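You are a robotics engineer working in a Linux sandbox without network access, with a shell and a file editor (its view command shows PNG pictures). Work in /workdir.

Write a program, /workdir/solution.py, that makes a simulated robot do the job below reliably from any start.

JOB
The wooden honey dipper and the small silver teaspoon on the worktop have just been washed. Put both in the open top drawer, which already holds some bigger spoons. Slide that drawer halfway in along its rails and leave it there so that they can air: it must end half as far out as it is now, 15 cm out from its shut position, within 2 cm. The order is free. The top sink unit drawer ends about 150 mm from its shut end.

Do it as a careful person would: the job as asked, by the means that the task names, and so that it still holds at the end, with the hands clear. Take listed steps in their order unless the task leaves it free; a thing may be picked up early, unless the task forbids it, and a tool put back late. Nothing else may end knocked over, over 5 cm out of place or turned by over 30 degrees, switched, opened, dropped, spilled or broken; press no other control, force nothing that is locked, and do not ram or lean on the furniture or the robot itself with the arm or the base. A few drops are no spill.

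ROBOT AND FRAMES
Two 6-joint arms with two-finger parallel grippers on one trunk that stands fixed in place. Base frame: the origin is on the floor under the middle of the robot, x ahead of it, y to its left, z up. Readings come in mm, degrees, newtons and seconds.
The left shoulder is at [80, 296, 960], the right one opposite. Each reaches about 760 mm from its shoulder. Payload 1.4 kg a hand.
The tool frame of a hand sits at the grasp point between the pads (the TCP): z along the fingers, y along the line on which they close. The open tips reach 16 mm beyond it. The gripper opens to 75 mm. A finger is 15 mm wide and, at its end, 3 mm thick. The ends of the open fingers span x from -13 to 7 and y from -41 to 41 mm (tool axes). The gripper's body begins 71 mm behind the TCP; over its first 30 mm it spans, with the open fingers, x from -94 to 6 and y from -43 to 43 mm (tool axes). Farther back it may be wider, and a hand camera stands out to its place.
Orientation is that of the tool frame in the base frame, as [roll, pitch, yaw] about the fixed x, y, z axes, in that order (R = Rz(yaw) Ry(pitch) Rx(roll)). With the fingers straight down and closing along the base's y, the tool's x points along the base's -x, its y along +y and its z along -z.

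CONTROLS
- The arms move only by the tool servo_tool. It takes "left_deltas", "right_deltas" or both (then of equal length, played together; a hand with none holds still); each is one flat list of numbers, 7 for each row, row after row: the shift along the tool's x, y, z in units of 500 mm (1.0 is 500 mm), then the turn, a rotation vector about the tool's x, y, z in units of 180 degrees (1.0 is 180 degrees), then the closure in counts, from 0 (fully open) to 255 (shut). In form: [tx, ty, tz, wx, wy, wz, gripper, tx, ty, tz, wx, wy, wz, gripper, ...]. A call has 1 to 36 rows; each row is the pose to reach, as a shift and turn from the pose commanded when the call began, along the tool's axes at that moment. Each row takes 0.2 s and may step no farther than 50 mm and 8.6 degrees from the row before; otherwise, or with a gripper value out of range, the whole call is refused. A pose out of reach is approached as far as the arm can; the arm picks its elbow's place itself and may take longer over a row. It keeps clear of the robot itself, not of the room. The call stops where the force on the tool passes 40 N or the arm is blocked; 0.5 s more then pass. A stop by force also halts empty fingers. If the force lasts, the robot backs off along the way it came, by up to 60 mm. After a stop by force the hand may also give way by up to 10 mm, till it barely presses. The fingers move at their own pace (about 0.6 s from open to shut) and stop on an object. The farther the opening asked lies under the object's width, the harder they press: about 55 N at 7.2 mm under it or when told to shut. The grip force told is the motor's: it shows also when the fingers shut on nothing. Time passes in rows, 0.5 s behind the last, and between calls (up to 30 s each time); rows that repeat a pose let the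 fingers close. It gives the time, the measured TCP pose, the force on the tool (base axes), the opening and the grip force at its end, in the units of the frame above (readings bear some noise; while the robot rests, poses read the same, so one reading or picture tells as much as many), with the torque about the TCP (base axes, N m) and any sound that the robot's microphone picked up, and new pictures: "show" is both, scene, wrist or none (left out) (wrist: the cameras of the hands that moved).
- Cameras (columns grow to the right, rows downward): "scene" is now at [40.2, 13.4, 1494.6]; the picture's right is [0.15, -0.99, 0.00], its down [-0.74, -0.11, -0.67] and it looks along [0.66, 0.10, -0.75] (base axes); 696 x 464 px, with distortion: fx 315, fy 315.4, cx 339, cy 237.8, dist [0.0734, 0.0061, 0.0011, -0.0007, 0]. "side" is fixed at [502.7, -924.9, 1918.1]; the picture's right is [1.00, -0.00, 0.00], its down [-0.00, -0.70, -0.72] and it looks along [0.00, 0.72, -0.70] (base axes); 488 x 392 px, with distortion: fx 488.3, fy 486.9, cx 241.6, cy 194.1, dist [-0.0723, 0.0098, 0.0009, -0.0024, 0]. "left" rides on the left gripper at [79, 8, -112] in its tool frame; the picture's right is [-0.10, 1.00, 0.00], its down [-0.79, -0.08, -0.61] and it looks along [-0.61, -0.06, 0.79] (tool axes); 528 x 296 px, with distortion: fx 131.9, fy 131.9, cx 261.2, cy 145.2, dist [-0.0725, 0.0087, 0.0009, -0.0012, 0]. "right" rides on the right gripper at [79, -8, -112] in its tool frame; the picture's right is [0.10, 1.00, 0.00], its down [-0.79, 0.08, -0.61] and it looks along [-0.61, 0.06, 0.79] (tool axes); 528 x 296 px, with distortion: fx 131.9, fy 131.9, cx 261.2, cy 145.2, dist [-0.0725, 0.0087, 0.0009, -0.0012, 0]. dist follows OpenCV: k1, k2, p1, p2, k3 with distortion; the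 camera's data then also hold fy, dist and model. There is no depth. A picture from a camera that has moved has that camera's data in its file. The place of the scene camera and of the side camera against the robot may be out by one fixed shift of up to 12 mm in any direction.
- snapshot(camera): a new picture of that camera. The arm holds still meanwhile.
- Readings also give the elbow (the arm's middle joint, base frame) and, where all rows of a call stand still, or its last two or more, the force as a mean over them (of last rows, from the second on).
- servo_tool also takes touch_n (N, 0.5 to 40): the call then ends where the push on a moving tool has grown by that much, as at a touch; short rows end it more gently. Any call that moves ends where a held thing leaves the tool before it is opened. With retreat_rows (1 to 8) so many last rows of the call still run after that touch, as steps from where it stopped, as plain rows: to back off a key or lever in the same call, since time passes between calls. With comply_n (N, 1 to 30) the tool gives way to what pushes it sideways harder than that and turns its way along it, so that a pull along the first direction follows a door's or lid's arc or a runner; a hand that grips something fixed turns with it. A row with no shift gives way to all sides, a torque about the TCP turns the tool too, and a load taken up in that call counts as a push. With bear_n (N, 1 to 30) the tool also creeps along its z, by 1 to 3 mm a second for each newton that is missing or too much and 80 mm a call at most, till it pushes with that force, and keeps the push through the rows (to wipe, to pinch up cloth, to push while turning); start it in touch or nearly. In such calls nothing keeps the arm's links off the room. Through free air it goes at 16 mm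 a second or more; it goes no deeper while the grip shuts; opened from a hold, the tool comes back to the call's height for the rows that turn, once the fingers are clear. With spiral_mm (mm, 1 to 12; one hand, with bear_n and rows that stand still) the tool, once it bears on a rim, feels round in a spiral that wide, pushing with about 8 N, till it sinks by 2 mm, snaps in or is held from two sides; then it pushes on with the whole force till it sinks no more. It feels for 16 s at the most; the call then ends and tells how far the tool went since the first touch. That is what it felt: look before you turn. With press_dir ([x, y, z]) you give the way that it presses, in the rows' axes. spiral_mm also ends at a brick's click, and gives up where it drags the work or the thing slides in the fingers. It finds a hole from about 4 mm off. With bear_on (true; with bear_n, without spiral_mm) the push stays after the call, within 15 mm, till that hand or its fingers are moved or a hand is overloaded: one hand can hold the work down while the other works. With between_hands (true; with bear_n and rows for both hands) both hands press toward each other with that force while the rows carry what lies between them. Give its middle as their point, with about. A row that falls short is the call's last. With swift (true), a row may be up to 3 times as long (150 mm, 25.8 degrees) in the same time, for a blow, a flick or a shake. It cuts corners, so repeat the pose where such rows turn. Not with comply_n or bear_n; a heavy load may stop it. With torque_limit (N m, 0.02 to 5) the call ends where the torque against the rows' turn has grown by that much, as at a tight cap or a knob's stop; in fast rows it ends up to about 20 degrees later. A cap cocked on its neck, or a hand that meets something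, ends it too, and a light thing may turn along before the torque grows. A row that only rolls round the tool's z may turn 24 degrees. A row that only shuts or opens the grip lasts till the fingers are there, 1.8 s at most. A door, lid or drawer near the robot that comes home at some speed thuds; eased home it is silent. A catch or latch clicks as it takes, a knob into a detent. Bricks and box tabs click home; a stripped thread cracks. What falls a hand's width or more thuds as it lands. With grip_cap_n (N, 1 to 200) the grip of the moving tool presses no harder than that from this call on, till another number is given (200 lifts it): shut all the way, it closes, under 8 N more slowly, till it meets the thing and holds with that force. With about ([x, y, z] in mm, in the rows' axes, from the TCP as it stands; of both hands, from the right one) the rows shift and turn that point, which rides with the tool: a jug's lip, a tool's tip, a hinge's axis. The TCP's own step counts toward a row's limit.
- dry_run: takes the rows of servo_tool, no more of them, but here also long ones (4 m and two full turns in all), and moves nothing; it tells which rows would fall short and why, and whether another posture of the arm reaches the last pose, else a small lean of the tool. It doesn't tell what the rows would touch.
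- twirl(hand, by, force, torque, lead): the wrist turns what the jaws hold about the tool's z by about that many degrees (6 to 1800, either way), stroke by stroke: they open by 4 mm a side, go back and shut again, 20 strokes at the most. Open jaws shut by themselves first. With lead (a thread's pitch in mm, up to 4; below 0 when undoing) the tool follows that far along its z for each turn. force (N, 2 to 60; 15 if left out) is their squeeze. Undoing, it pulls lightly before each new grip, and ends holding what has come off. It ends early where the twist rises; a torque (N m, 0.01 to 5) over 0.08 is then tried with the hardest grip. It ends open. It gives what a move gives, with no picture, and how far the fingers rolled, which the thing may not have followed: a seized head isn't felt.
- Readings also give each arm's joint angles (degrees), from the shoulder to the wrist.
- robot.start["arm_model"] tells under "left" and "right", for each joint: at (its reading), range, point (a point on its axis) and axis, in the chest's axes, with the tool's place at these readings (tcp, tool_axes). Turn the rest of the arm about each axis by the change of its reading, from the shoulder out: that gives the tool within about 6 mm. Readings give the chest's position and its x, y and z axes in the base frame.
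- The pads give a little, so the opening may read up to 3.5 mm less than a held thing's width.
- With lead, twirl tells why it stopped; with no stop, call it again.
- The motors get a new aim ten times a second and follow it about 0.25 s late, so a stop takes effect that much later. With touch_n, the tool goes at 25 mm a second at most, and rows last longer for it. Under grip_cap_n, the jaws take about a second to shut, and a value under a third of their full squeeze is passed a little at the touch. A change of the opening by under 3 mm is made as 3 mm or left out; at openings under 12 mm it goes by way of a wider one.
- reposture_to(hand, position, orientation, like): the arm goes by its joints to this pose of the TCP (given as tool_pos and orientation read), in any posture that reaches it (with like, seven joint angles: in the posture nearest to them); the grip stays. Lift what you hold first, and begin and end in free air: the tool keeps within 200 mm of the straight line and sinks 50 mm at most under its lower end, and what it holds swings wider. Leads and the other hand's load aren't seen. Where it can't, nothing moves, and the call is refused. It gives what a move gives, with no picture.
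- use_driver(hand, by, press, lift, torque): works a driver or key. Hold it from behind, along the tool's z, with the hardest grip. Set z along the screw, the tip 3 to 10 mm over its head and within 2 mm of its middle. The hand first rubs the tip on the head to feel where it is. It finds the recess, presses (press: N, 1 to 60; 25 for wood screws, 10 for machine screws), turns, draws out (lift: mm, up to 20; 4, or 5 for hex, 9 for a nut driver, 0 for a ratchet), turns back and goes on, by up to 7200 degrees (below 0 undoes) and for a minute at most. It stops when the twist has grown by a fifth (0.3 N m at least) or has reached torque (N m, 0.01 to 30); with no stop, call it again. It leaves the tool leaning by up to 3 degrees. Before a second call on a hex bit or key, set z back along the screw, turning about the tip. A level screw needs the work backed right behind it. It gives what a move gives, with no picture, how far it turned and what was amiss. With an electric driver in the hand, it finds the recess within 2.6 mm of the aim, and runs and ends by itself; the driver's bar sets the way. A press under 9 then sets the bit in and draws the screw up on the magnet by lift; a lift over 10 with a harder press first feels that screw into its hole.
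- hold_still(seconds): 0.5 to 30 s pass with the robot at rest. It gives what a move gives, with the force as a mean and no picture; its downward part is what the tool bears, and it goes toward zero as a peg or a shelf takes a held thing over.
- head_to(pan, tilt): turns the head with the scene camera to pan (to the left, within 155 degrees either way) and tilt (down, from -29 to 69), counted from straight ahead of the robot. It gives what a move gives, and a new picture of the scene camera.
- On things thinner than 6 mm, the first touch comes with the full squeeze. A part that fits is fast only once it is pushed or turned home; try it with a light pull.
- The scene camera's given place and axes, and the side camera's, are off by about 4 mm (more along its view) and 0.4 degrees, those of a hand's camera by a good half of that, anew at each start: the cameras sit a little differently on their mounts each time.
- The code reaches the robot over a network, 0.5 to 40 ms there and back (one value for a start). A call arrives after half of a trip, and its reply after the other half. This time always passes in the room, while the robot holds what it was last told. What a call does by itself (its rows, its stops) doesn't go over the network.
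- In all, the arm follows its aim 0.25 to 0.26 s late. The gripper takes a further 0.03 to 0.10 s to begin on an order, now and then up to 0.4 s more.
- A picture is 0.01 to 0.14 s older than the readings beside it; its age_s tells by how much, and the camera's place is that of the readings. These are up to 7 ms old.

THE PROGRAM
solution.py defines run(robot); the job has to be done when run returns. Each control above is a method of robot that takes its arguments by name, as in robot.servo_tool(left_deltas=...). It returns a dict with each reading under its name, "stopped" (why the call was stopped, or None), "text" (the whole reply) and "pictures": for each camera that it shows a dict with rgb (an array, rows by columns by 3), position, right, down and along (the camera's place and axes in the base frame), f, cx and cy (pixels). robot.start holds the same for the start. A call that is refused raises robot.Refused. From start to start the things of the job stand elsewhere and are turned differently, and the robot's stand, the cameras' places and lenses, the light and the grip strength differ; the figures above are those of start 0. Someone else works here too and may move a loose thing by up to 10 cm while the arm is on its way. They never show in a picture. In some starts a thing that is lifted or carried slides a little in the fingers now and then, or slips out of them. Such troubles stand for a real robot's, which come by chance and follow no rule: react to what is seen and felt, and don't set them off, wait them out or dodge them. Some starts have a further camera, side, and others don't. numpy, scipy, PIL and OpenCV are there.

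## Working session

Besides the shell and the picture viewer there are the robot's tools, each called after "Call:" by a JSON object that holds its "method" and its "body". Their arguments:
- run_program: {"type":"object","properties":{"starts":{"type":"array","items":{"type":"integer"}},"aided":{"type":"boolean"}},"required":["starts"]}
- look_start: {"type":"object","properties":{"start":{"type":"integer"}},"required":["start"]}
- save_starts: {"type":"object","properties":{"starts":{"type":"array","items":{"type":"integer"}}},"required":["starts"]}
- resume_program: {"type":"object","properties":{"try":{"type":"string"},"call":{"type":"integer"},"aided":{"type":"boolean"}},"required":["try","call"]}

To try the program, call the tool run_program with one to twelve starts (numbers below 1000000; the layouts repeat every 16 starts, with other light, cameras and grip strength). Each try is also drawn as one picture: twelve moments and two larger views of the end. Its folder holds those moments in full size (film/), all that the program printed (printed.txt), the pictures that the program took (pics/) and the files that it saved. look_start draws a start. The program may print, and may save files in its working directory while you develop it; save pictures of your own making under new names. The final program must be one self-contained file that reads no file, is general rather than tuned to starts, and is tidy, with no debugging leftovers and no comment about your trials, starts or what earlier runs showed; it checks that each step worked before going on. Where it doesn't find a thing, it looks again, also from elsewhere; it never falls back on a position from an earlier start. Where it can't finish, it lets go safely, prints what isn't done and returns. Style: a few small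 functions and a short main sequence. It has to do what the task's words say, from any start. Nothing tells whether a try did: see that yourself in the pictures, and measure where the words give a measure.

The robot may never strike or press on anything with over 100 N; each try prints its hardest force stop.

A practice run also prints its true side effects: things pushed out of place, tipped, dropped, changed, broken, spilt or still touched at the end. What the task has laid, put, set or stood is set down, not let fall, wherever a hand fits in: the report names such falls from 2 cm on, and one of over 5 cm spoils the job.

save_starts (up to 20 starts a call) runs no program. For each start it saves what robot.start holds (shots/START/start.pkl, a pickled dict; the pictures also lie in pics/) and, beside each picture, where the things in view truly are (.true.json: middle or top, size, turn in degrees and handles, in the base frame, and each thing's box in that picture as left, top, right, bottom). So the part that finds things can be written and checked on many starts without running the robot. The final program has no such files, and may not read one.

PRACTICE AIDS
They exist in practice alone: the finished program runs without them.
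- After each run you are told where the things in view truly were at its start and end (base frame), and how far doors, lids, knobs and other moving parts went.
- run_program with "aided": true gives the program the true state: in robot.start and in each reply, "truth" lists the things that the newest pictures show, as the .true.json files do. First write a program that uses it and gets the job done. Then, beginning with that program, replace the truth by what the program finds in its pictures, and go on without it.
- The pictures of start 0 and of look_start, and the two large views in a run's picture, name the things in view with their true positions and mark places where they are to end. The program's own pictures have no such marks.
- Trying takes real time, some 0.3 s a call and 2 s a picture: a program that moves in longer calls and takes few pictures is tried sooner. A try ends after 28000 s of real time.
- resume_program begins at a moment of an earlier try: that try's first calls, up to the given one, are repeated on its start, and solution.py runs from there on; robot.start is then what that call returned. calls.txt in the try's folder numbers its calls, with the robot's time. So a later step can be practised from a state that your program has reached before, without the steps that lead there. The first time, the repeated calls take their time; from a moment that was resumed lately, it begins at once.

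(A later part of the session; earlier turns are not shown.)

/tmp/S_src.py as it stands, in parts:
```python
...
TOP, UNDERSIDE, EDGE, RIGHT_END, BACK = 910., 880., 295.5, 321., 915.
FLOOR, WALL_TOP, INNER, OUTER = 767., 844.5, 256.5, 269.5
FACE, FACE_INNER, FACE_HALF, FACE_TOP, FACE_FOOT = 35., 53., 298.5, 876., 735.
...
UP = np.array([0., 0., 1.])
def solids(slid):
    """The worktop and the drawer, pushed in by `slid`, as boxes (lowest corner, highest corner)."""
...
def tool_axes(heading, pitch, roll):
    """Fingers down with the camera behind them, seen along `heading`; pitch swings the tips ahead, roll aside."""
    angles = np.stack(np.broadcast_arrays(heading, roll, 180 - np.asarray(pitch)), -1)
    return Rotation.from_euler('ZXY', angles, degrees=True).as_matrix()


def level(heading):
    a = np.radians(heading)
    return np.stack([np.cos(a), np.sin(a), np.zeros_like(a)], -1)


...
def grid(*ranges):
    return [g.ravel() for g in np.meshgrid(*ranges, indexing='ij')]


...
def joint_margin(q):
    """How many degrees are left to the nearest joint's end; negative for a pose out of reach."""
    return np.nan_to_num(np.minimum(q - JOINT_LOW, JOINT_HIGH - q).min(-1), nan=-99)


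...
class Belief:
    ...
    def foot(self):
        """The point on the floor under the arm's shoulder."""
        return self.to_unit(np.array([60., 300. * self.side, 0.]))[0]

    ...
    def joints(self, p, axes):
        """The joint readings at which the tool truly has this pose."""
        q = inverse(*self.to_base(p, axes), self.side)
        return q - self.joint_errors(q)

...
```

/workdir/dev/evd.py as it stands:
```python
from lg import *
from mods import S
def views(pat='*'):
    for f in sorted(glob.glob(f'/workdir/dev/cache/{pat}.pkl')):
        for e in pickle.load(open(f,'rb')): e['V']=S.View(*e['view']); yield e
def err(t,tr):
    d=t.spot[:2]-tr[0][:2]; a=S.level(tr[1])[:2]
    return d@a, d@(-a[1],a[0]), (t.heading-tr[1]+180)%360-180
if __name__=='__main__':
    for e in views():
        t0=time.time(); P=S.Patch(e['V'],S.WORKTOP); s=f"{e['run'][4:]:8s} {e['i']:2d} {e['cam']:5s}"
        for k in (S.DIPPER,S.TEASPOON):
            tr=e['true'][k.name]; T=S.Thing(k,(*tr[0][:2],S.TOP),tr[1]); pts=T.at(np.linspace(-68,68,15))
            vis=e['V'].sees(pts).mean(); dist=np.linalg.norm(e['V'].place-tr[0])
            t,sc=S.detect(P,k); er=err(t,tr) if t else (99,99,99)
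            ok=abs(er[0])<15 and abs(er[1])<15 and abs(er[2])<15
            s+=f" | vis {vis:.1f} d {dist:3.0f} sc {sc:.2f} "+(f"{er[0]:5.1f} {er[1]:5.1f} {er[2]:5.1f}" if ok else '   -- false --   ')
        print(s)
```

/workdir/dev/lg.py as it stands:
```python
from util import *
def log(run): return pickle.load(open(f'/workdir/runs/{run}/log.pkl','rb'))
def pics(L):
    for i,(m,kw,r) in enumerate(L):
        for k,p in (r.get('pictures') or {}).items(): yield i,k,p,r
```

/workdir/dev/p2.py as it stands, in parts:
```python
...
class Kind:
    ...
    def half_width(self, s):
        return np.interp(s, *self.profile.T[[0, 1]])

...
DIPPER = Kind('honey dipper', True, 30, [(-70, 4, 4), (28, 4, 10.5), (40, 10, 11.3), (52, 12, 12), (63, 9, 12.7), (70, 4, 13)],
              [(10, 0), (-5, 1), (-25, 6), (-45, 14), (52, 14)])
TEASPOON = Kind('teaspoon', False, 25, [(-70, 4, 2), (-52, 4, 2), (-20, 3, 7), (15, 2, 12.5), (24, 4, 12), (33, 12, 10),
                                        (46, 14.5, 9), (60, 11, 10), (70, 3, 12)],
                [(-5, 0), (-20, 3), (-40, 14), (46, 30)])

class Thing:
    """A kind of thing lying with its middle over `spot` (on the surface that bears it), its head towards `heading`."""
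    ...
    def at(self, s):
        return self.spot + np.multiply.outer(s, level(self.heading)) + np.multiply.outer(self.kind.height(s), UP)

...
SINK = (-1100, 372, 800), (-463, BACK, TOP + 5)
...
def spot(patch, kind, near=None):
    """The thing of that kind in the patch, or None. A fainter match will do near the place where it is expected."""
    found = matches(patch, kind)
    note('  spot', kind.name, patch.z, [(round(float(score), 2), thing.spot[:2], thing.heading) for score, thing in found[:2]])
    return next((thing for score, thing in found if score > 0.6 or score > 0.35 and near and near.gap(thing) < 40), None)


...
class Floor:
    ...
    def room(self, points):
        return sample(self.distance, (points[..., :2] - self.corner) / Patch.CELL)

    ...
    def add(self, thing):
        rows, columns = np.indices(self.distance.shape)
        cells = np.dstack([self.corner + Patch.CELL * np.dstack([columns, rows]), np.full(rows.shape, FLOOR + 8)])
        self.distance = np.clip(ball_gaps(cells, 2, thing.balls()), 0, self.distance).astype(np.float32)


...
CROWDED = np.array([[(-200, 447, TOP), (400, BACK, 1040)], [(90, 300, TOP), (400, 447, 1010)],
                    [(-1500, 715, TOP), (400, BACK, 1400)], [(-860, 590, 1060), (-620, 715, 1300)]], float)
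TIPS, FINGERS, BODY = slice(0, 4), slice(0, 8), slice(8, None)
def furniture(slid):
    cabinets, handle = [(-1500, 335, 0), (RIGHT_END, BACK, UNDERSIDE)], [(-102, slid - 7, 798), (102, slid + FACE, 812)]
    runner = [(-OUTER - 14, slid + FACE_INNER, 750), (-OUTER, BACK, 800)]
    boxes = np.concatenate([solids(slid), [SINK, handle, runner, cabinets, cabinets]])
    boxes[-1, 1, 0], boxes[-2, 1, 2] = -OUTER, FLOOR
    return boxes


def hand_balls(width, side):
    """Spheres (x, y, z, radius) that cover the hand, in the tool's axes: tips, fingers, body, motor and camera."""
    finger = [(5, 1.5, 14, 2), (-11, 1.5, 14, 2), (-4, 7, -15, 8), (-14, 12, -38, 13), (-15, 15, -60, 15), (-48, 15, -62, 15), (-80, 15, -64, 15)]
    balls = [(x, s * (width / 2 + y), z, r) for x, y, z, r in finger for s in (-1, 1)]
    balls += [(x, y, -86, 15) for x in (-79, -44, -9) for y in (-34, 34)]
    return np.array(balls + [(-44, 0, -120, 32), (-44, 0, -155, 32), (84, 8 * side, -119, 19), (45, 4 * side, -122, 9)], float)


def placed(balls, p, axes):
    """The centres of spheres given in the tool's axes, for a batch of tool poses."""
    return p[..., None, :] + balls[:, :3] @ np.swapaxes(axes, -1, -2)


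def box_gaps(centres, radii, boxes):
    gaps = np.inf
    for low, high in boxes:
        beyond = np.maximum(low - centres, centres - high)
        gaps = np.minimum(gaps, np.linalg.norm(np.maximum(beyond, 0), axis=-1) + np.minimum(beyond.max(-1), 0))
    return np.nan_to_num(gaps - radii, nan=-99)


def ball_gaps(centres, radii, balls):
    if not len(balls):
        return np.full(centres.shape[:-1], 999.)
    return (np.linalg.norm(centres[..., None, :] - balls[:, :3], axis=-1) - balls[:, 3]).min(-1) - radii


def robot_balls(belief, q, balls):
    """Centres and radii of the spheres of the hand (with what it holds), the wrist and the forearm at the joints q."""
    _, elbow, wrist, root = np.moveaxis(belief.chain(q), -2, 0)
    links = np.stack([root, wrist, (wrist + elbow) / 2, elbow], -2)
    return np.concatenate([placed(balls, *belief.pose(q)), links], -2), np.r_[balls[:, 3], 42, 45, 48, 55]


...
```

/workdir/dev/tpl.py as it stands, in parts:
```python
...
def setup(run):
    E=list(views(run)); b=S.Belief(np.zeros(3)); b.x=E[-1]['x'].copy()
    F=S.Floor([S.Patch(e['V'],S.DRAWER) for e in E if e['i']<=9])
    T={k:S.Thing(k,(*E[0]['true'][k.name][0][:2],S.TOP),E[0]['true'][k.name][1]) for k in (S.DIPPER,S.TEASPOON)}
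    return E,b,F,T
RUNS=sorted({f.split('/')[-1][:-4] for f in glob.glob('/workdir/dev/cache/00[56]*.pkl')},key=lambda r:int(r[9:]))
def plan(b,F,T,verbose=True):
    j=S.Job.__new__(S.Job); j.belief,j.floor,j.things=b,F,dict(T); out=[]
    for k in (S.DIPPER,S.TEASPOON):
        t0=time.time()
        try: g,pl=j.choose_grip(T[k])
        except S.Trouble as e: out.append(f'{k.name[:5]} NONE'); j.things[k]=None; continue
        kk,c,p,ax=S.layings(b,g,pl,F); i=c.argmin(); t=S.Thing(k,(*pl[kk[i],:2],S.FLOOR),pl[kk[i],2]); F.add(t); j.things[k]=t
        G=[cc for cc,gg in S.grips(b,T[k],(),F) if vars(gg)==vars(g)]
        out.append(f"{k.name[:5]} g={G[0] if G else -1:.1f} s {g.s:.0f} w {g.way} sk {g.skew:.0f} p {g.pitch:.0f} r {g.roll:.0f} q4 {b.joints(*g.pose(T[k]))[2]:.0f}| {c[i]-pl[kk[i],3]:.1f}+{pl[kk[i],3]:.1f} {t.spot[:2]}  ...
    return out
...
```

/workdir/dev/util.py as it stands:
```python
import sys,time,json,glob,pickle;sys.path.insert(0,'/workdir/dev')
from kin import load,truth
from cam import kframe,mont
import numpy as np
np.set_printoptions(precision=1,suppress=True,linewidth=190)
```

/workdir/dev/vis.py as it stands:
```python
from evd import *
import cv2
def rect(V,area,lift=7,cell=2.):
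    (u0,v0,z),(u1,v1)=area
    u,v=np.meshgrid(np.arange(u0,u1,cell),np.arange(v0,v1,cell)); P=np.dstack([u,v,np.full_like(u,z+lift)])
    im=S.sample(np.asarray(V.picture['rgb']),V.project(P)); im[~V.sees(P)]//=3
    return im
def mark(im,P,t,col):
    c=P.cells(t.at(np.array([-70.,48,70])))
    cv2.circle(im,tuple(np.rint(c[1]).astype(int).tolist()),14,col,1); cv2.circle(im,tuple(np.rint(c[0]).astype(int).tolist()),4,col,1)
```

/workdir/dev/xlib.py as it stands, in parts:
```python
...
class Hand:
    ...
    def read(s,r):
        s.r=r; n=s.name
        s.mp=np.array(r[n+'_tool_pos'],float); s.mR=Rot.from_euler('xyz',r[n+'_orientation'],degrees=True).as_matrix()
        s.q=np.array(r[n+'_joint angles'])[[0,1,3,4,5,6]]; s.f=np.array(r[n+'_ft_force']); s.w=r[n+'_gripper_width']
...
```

```bash
cd /workdir/dev && cp -r /workdir/dev/p?.py /tmp/ && mkdir -p old && cp p?.py old/ && python3 - <<'E'
import re
s=open('p2.py').read()
s=s.replace('''    cabinets, handle = [(-1500, 335, 0), (RIGHT_END, BACK, UNDERSIDE)], [(-102, slid - 7, 798), (102, slid + FACE, 812)]
    runner = [(-OUTER - 14, slid + FACE_INNER, 750), (-OUTER, BACK, 800)]
    boxes = np.concatenate([solids(slid), [SINK, handle, runner, cabinets, cabinets]])
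    boxes[-1, 1, 0], boxes[-2, 1, 2] = -OUTER, FLOOR
    return boxes
''','''    """The boxes that the arm keeps out of. The whole space under the worktop is one of them."""
    cabinets, handle = [(-1500, EDGE, 0), (RIGHT_END, BACK, TOP)], [(-102, slid - 7, 798), (102, slid + FACE, 812)]
    runner = [(-OUTER - 14, slid + FACE_INNER, 750), (-OUTER, BACK, 800)]
    return np.concatenate([[cabinets], solids(slid)[1:], [SINK, handle, runner]])
''')
s=s.replace("[(10, 0), (-5, 1), (-25, 6), (-45, 14), (52, 14)])","[(10, 0), (-5, 1), (-25, 5), (-45, 12), (-58, 20), (52, 20)])")
s=s.replace("[(-5, 0), (-20, 3), (-40, 14), (46, 30)])","[(-5, 0), (8, 2), (-20, 3), (-40, 14), (-55, 24), (46, 30)])")
open('p2.py','w').write(s)
E
cat > p3.py <<'E'


# ---------------------------------------------------------------- choosing where to grip and where to lay down

PINCH = np.array([-2., 0., 8.])
RELEASE_OPENING, HOVER, LOOK = 22., 45., 60.
GRIP_FORCE, ROOM = 25., (16., 36.)
FOLDED = np.array([-60., -10, 100, 80, 90, 0])


def lowest(balls, axes):
    """How far the spheres, given in the tool's axes, reach below the TCP."""
    return (balls[:, 3] - placed(balls, np.zeros(3), axes)[..., 2]).max(-1)


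def raised(p, axes, height):
    """The TCP lifted by that height, on a line halfway between the upright and the fingers' own."""
    way = UP - axes[..., 2]
    return p + height * way / way[..., 2:]


def strain(belief, p, axes):
    """A cost for bringing the tool down to these poses; infinite where the arm can't."""
    margin = np.minimum(*(joint_margin(belief.joints(raised(p, axes, height), axes)) for height in (0, LOOK)))
    return np.where(margin > 0, np.maximum(7 - margin, 0) ** 2 / 8, np.inf)


def shortage(gaps, least, ample):
    """A cost that grows from 0 at an ample gap to 10 at the least one."""
    return 10 * (np.maximum(ample - gaps, 0) / (ample - least)) ** 2


def tightness(gaps, least, ample):
    return np.where(gaps > least, shortage(gaps, least, ample), np.inf)


def cramp(belief, p, axes, opening, floor):
    """A cost for how near the arm comes to the room on its way down to these poses."""
    q = np.stack([belief.joints(raised(p, axes, height), axes) for height in (0, HOVER / 2, HOVER)], 1)
    centres, radii = robot_balls(belief, q, hand_balls(opening, belief.side))
    boxes, fingers = furniture(0.), centres[..., FINGERS, :]
    walls = box_gaps(fingers, radii[FINGERS], boxes[1:4]).min((1, 2))
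    edge = np.where(p[:, 2] < TOP, box_gaps(fingers, radii[FINGERS], boxes[:1]).min((1, 2)), 99)
    cost = tightness(np.minimum(walls, edge), 6, 30) + tightness(box_gaps(centres[..., BODY, :], radii[BODY], boxes).min((1, 2)), 4, 25)
    cost += np.maximum(10 - box_gaps(centres, radii, CROWDED).min((1, 2)), 0) / 3
    low = centres[:, 0, :, 2] - radii < FLOOR + 24
    return cost + np.where(low, np.maximum(12 + radii - floor.room(centres[:, 0]), 0), 0).max(-1) / 2


class Grip:
    """The hand on a thing: at the place s along it, with the head ahead of the fingers (way 1) or behind them (-1).
    The hand's heading differs from the thing's by `skew`, which the fingers take out as they close."""

    def __init__(self, kind, s, way, skew, pitch, roll):
        self.kind, self.s, self.way, self.skew, self.pitch, self.roll = kind, s, way, skew, pitch, roll
        slant = np.radians(np.abs(skew))
        self.opening = (28 + 2 * kind.half_width(s) + 20 * np.sin(slant)) / np.cos(slant)
        self.drop = self.opening / 2 * np.sin(np.radians(np.abs(roll)))

    def pose(self, thing):
        """The tool's pose in which its shut tips are just down on the surface under the thing."""
        axes = tool_axes(thing.heading + 90 * (1 - self.way) + self.skew, self.pitch, self.roll)
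        p = thing.at(self.s) - axes @ PINCH
        p[..., 2] = thing.spot[2] + lowest(hand_balls(4, 1)[TIPS], axes)
        return p, axes

    def load(self):
        """The held thing's spheres in the tool's axes."""
        thing = Thing(self.kind, (0, 0, 0), 0.)
        p, axes = Grip(self.kind, self.s, self.way, 0., self.pitch, 0.).pose(thing)
        return np.column_stack([(thing.balls()[:, :3] - p) @ axes, thing.balls()[:, 3]])


def grips(belief, thing, others, floor):
    """The grips that the arm can take on the thing, as (cost, Grip), the best first; `others` are spheres to avoid."""
    k, *angles = grid(range(len(thing.kind.grips)), (-1, 1), np.arange(-45., 46, 9), np.arange(-30., 51, 5), np.arange(-20., 21, 5))
    s, cost = np.array(thing.kind.grips, float)[k].T
    every = Grip(thing.kind, s, *angles)
    p, axes = every.pose(thing)
    cost = cost + strain(belief, p, axes) + (every.skew / 16) ** 2 + (every.pitch / 25) ** 2 + (every.drop / 2) ** 2
    fits = np.nonzero(np.isfinite(cost) & (every.opening < 75) & (every.drop < 10))[0]
    fits = fits[np.argsort(cost[fits])[:2500]]
    if not len(fits):
        return []
    balls = hand_balls(50, belief.side)
    centres = placed(balls, p[fits], axes[fits])
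    tips = centres[:, TIPS]
    catches = (tips[..., 1] < EDGE + 6) & (tips[..., 2] < tips[..., 2].min(1, keepdims=True) + 2)
    cost = cost[fits] + cramp(belief, p[fits], axes[fits], 50, floor) + 6 * catches.any(1)
    cost += shortage(ball_gaps(centres, balls[:, 3], others).min(-1), -6, 10)
    return [(cost[i], Grip(thing.kind, s[fits[i]], *(a[fits[i]] for a in angles))) for i in np.argsort(cost) if np.isfinite(cost[i])]


def berths(belief, floor):
    """Places (u, v, heading, cost) in the drawer's open part, not too far from the arm, where a thing has most room."""
    u, v, heading = grid(np.arange(-228., 229, 12), np.arange(90., 271, 20), np.arange(0., 360, 15))
    line = np.column_stack([u, v, u * 0])[:, None] + np.linspace(-62, 62, 9)[:, None] * level(heading)[:, None]
    walls = np.min([INNER - np.abs(line[..., 0]), line[..., 1] - FACE_INNER, EDGE - line[..., 1]], (0, 2)) - 4
    cost = shortage(np.minimum(floor.room(line).min(1), walls), *ROOM) + 2 * (1 - np.abs(np.sin(np.radians(heading))))
    fits = (walls > ROOM[0]) & (np.linalg.norm(line[:, 4] - belief.foot(), axis=1) < 740)
    return np.column_stack([u, v, heading, cost])[fits][np.argsort(cost[fits])[:900]]


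def layings(belief, grip, places, floor):
    """The likelier ways to lay the gripped thing on the places: the index of each one's place, its cost and tool pose."""
    k, tilt, roll = grid(range(len(places)), (-8., 0., 8.), np.arange(-45., 46, 7.5))
    u, v, heading, cost = places[k].T
    axes, load = tool_axes(heading + 90 * (1 - grip.way), grip.pitch + tilt, roll), grip.load()
    p = np.column_stack([u, v, FLOOR + lowest(np.r_[load, hand_balls(6, 1)[TIPS]], axes)])
    p[:, :2] -= (axes @ load[[0, -1], :3].mean(0))[:, :2]
    cost = cost + strain(belief, p, axes) + (tilt / 6) ** 2 + (roll / 18) ** 2
    fits = np.argsort(cost)[:np.clip(np.isfinite(cost).sum(), 1, 2500)]
    cost = cost[fits] + cramp(belief, p[fits], axes[fits], RELEASE_OPENING, floor)
    return k[fits], np.where(np.isnan(cost), np.inf, cost), p[fits], axes[fits]


def plan_move(belief, thing, others, places, floor):
    """The grip that serves best both to take the thing and to lay it (or None), and what it costs to get it to each place."""
    best, totals, tried = None, np.full(len(places), np.inf), set()
    for cost, grip in grips(belief, thing, others, floor):
        if cost > totals.min() or len(tried) == 20:
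            break
        if (grip.s, grip.way, grip.pitch) not in tried:
            tried.add((grip.s, grip.way, grip.pitch))
            k, more = layings(belief, grip, places, floor)[:2]
            best = grip if cost + more.min() < totals.min() else best
            np.minimum.at(totals, k, cost + more)
    return best, totals


def leaving_room(places, totals):
    """The places, made dearer by what taking them would cost the next thing, whose costs for them are `totals`."""
    wanted = np.argsort(totals)[:200]
    lines = places[:, None, :2] + np.linspace(-60, 60, 7)[:, None] * level(places[:, 2])[:, None, :2]
    gaps = np.array([np.linalg.norm(lines[:, :, None] - line, axis=-1).min((1, 2)) for line in lines[wanted]])
    later = (totals[wanted, None] + shortage(gaps - 10, *ROOM)).min(0)
    return places + np.outer(np.minimum(later, 60), (0, 0, 0, 1))


E
sed -n '/^def plan_push/,$p' old/p3.py >> p3.py
sed -i 's/{c\[i\]-pl\[kk\[i\],3\]:.1f}+{pl\[kk\[i\],3\]:.1f}/{c[i]-pl[kk[i],3]:.1f}+{pl[kk[i],3]:.1f}/' tpl.py
time python3 tpl.py
```

```text
0 honey g=4.2 s 10 w -1 sk 18 p 35 r -5 q4 49| 3.8+9.9 [-60. 210.] 225 r -22 q4 39 7s  ||  teasp g=0.7 s -5 w 1 sk 0 p -10 r -5 q4 75| 4.4+8.4 [-168.  170.] 270 r 15 q4 47 5s
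1 honey g=4.8 s 10 w -1 sk 18 p 40 r 5 q4 53| 4.9+10.3 [-60. 210.] 225 r -30 q4 41 9s  ||  teasp g=2.4 s -5 w -1 sk 9 p 30 r 5 q4 57| 12.9+2.4 [-60. 130.] 210 r -38 q4 37 6s
2 honey g=5.3 s 10 w -1 sk 18 p 45 r 0 q4 43| 9.4+8.6 [-24. 170.] 135 r 45 q4 40 6s  ||  teasp g=2.6 s -5 w 1 sk 0 p 40 r 0 q4 68| 3.4+3.0 [-60. 150.] 315 r 30 q4 42 5s
3 honey g=2.6 s 10 w 1 sk 0 p 40 r 0 q4 88| 0.7+2.3 [  0. 190.] 45 r -15 q4 45 6s  ||  teasp g=0.1 s -5 w 1 sk 0 p 5 r 0 q4 80| 1.1+0.5 [-84. 190.] 90 r -15 q4 54 2s
4 honey g=8.5 s 10 w -1 sk -27 p -20 r 10 q4 55| 0.5+3.6 [-72. 190.] 75 r 7 q4 45 9s  ||  teasp g=1.6 s -5 w -1 sk -9 p -15 r 5 q4 72| 1.9+0.1 [-12. 190.] 75 r 22 q4 41 6s
5 honey g=2.0 s 10 w -1 sk 0 p 35 r 0 q4 71| 6.6+10.2 [-24. 170.] 135 r 45 q4 41 7s  ||  teasp g=4.6 s 8 w -1 sk 0 p 40 r 0 q4 51| 3.0+3.0 [-60. 150.] 135 r 30 q4 50 2s
6 honey g=3.9 s -5 w 1 sk -9 p 40 r 0 q4 52| 3.3+17.8 [-72. 150.] 315 r 30 q4 46 10s  ||  teasp g=4.6 s -5 w -1 sk -18 p 40 r -5 q4 59| 16.9+3.0 [-36. 170.] 135 r 45 q4 41 6s
7 honey g=14.2 s 10 w -1 sk -18 p 50 r -15 q4 41| 7.2+10.9 [-60. 210.] 225 r -30 q4 38 7s  ||  teasp g=2.6 s -5 w 1 sk 0 p 40 r 0 q4 88| 17.7+1.7 [-48. 150.] 30 r -30 q4 40 6s
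8 honey g=0.0 s 10 w -1 sk 0 p 5 r 0 q4 110| 0.0+0.8 [-60. 190.] 240 r -0 q4 105 3s  ||  teasp g=0.5 s -5 w -1 sk 0 p 0 r 5 q4 93| 0.0+0.0 [ 48. 170.] 270 r -0 q4 65 1s
9 honey g=17.4 s 10 w -1 sk -27 p 50 r 0 q4 43| 6.1+10.3 [-60. 210.] 225 r -30 q4 43 7s  ||  teasp g=2.7 s 8 w -1 sk 0 p 10 r 5 q4 70| 8.2+6.8 [-168.  150.] 90 r 15 q4 41 6s
10 honey g=4.2 s 10 w -1 sk -18 p 40 r 0 q4 59| 0.2+3.7 [  0. 170.] 210 r -8 q4 41 4s  ||  teasp g=2.0 s -5 w 1 sk 0 p 35 r 0 q4 79| 0.2+0.6 [-48. 210.] 45 r -7 q4 48 3s
11 honey g=0.0 s 10 w 1 sk 0 p 5 r 0 q4 101| 0.1+0.4 [ 36. 170.] 75 r -0 q4 67 3s  ||  teasp g=0.2 s -5 w 1 sk 0 p 5 r 0 q4 94| 0.2+0.0 [-72. 190.] 90 r 0 q4 108 2s
12 honey g=1.0 s 10 w -1 sk 0 p 25 r 0 q4 64| 0.7+4.6 [-48. 150.] 210 r -15 q4 41 7s  ||  teasp g=2.6 s -5 w -1 sk 0 p 40 r 0 q4 53| 0.0+1.0 [-36. 210.] 210 r 0 q4 42 1s
13 honey g=1.4 s 10 w -1 sk 0 p 30 r 0 q4 113| 0.0+0.7 [-48. 210.] 225 r 0 q4 130 2s  ||  teasp g=0.0 s -5 w 1 sk 0 p 0 r 0 q4 102| 0.1+0.1 [ 36. 170.] 75 r 0 q4 74 1s
14 honey g=1.4 s 10 w 1 sk 0 p 30 r 0 q4 76| 0.2+4.2 [-48. 150.] 30 r -7 q4 43 7s  ||  teasp g=2.0 s -5 w -1 sk 0 p 35 r 0 q4 60| 0.0+1.3 [-60. 210.] 225 r 0 q4 49 3s
15 honey g=4.8 s 10 w 1 sk 18 p 40 r 5 q4 65| 0.0+8.6 [-36. 210.] 30 r 0 q4 42 8s  ||  teasp g=6.5 s -5 w 1 sk -27 p 40 r -5 q4 56| 0.2+1.2 [-12. 170.] 30 r -7 q4 47 2s
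real	2m44.509s
user	2m42.037s
sys	0m2.125s
```

```bash
cd /workdir/dev && cat > /tmp/w.py <<'E'
from tpl import *
ims=[]
for run in (RUNS[1],RUNS[6],RUNS[8]):
    E,b,F,T=setup(run)
    row=[rect(e['V'],S.DRAWER) for e in E if e['i']<=9][1:3]
    row.append(cv2.cvtColor(np.clip(F.distance*6,0,255).astype(np.uint8),cv2.COLOR_GRAY2RGB))
    ims.append(np.hstack(row)[::-1])
cv2.imwrite('/workdir/view/a.png',cv2.resize(np.vstack(ims),None,fx=1.6,fy=1.6)[...,::-1])
E
PYTHONPATH=.:$PYTHONPATH python3 /tmp/w.py
```

```text
(no output)
```

View /workdir/view/a.png

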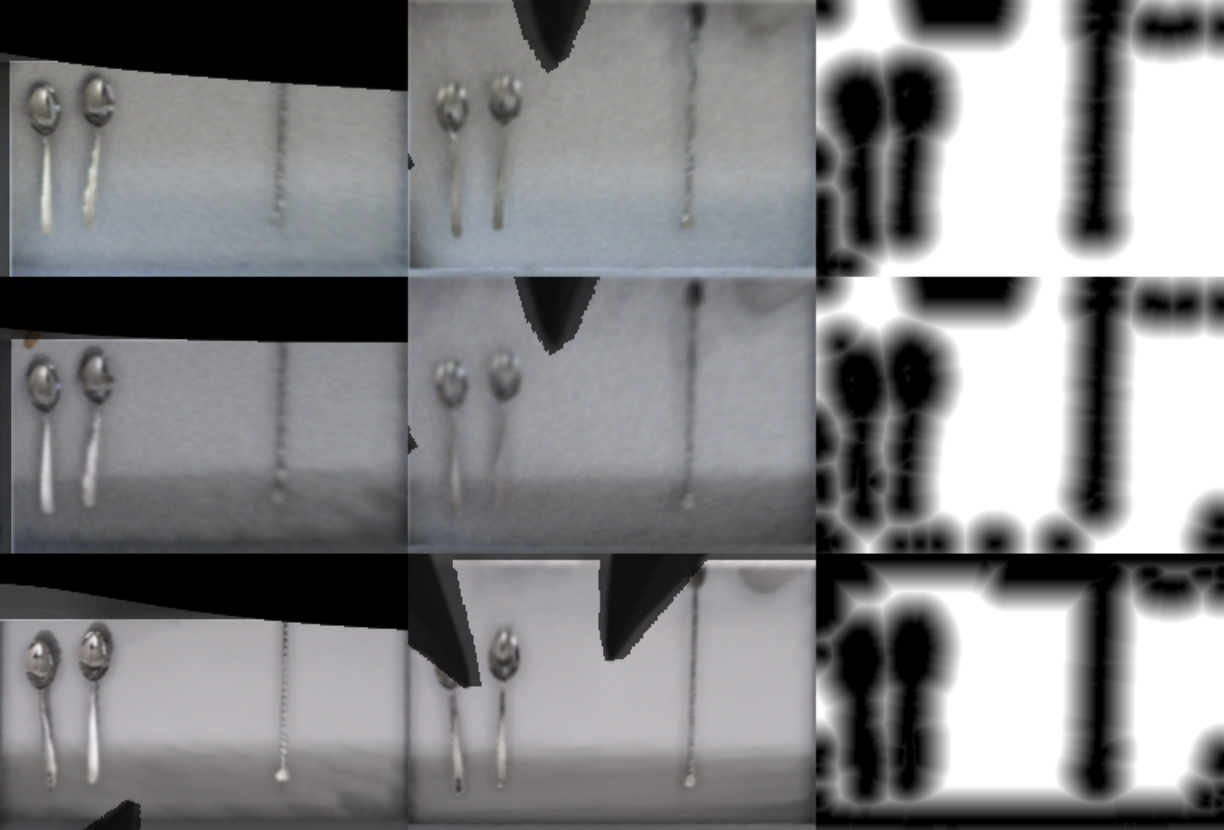

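```bash
cd /workdir && grep -hE "slid|push" runs/00[78]_*/notes.txt | sed 's/\([0-9]\.[0-9]\)[0-9]*/\1/g' | cut -c1-120 | head -30; cd dev; cat > /tmp/w.py <<'E'
from lg import *
from cam import kframe
np.set_printoptions(precision=0,suppress=True,linewidth=200)
L=log('006_start1'); print([ (t['name']) for t in L[0][2]['truth']]); print(L[0][2]['truth'][0])
E
PYTHONPATH=.:$PYTHONPATH python3 /tmp/w.py; cat > /tmp/w.py <<'E'
from vis import *
from tpl import RUNS
ims=[]
for run in RUNS:
    e=next(views(run)); im=rect(e['V'],((-560.,280,910),(160.,760)),0,3.)
    cv2.rectangle(im,(int((560-200)/3),int((447-280)/3)),(400,400),(255,0,0),1)
    ims.append(im[::-1])
cv2.imwrite('/workdir/view/a.png',cv2.resize(np.vstack([np.hstack(ims[i:i+4]) for i in range(0,16,4)]),None,fx=1.4,fy=1.4)[...,::-1])
E
PYTHONPATH=.:$PYTHONPATH python3 /tmp/w.py
```

```text
[52] push [138.5  17.3 826.6] [ 0.   1.  -0.2] [-13.7  46.9 116.4 -54.4  32.4 -16.2]
[55] slid 101.7 98.4
[57] slid 146.8 145.8
[59] slid 150.4 150.2
[62] slid 150.2 150.2
[48] push [-141.2   17.3  826.6] [ 0.2  1.  -0.2] [ 53.3  50.9 110.7 -60.4  63.5  -5. ]
[51] slid 106.9 96.1
[53] slid 145.2 145.8
[55] slid 149.7 149.2
[58] slid 149.2 149.2
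[65] push [-138.5   16.1  829.5] [-0.2  0.9 -0.3] [  3.1  26.6 143.2 -49.3  42.2 -23.7]
[68] slid 104.2 95.4
[70] slid 145.3 144.6
[72] slid 148.0 148.2
[75] slid 148.2 148.2
[90] push [-141.5   16.1  829.5] [ 0.   0.9 -0.3] [  5.9  27.2 145.6 -57.6  53.4 -15.7]
[93] slid 105.0 105.7
[95] slid 147.1 146.9
[98] slid 146.9 146.2
[47] push [-138.5   16.1  829.5] [-0.2  0.9 -0.3] [  1.9  26.7 142.7 -48.2  41.4 -24.4]
[50] slid 104.6 96.2
[52] slid 144.6 144.1
[54] slid 149.2 148.9
[57] slid 148.9 149.0
['honey dipper', 'top sink unit drawer inside', 'teaspoon', 'top sink unit drawer', 'spoon', 'spoon']
{'name': 'honey dipper', 'centre': [641.0, 187.0, 922.0], 'size': [140.0, 24.0, 24.0], 'yaw': 115.0, 'tilt': 0, 'foot_top_z': [910.0, 934.0]}
```

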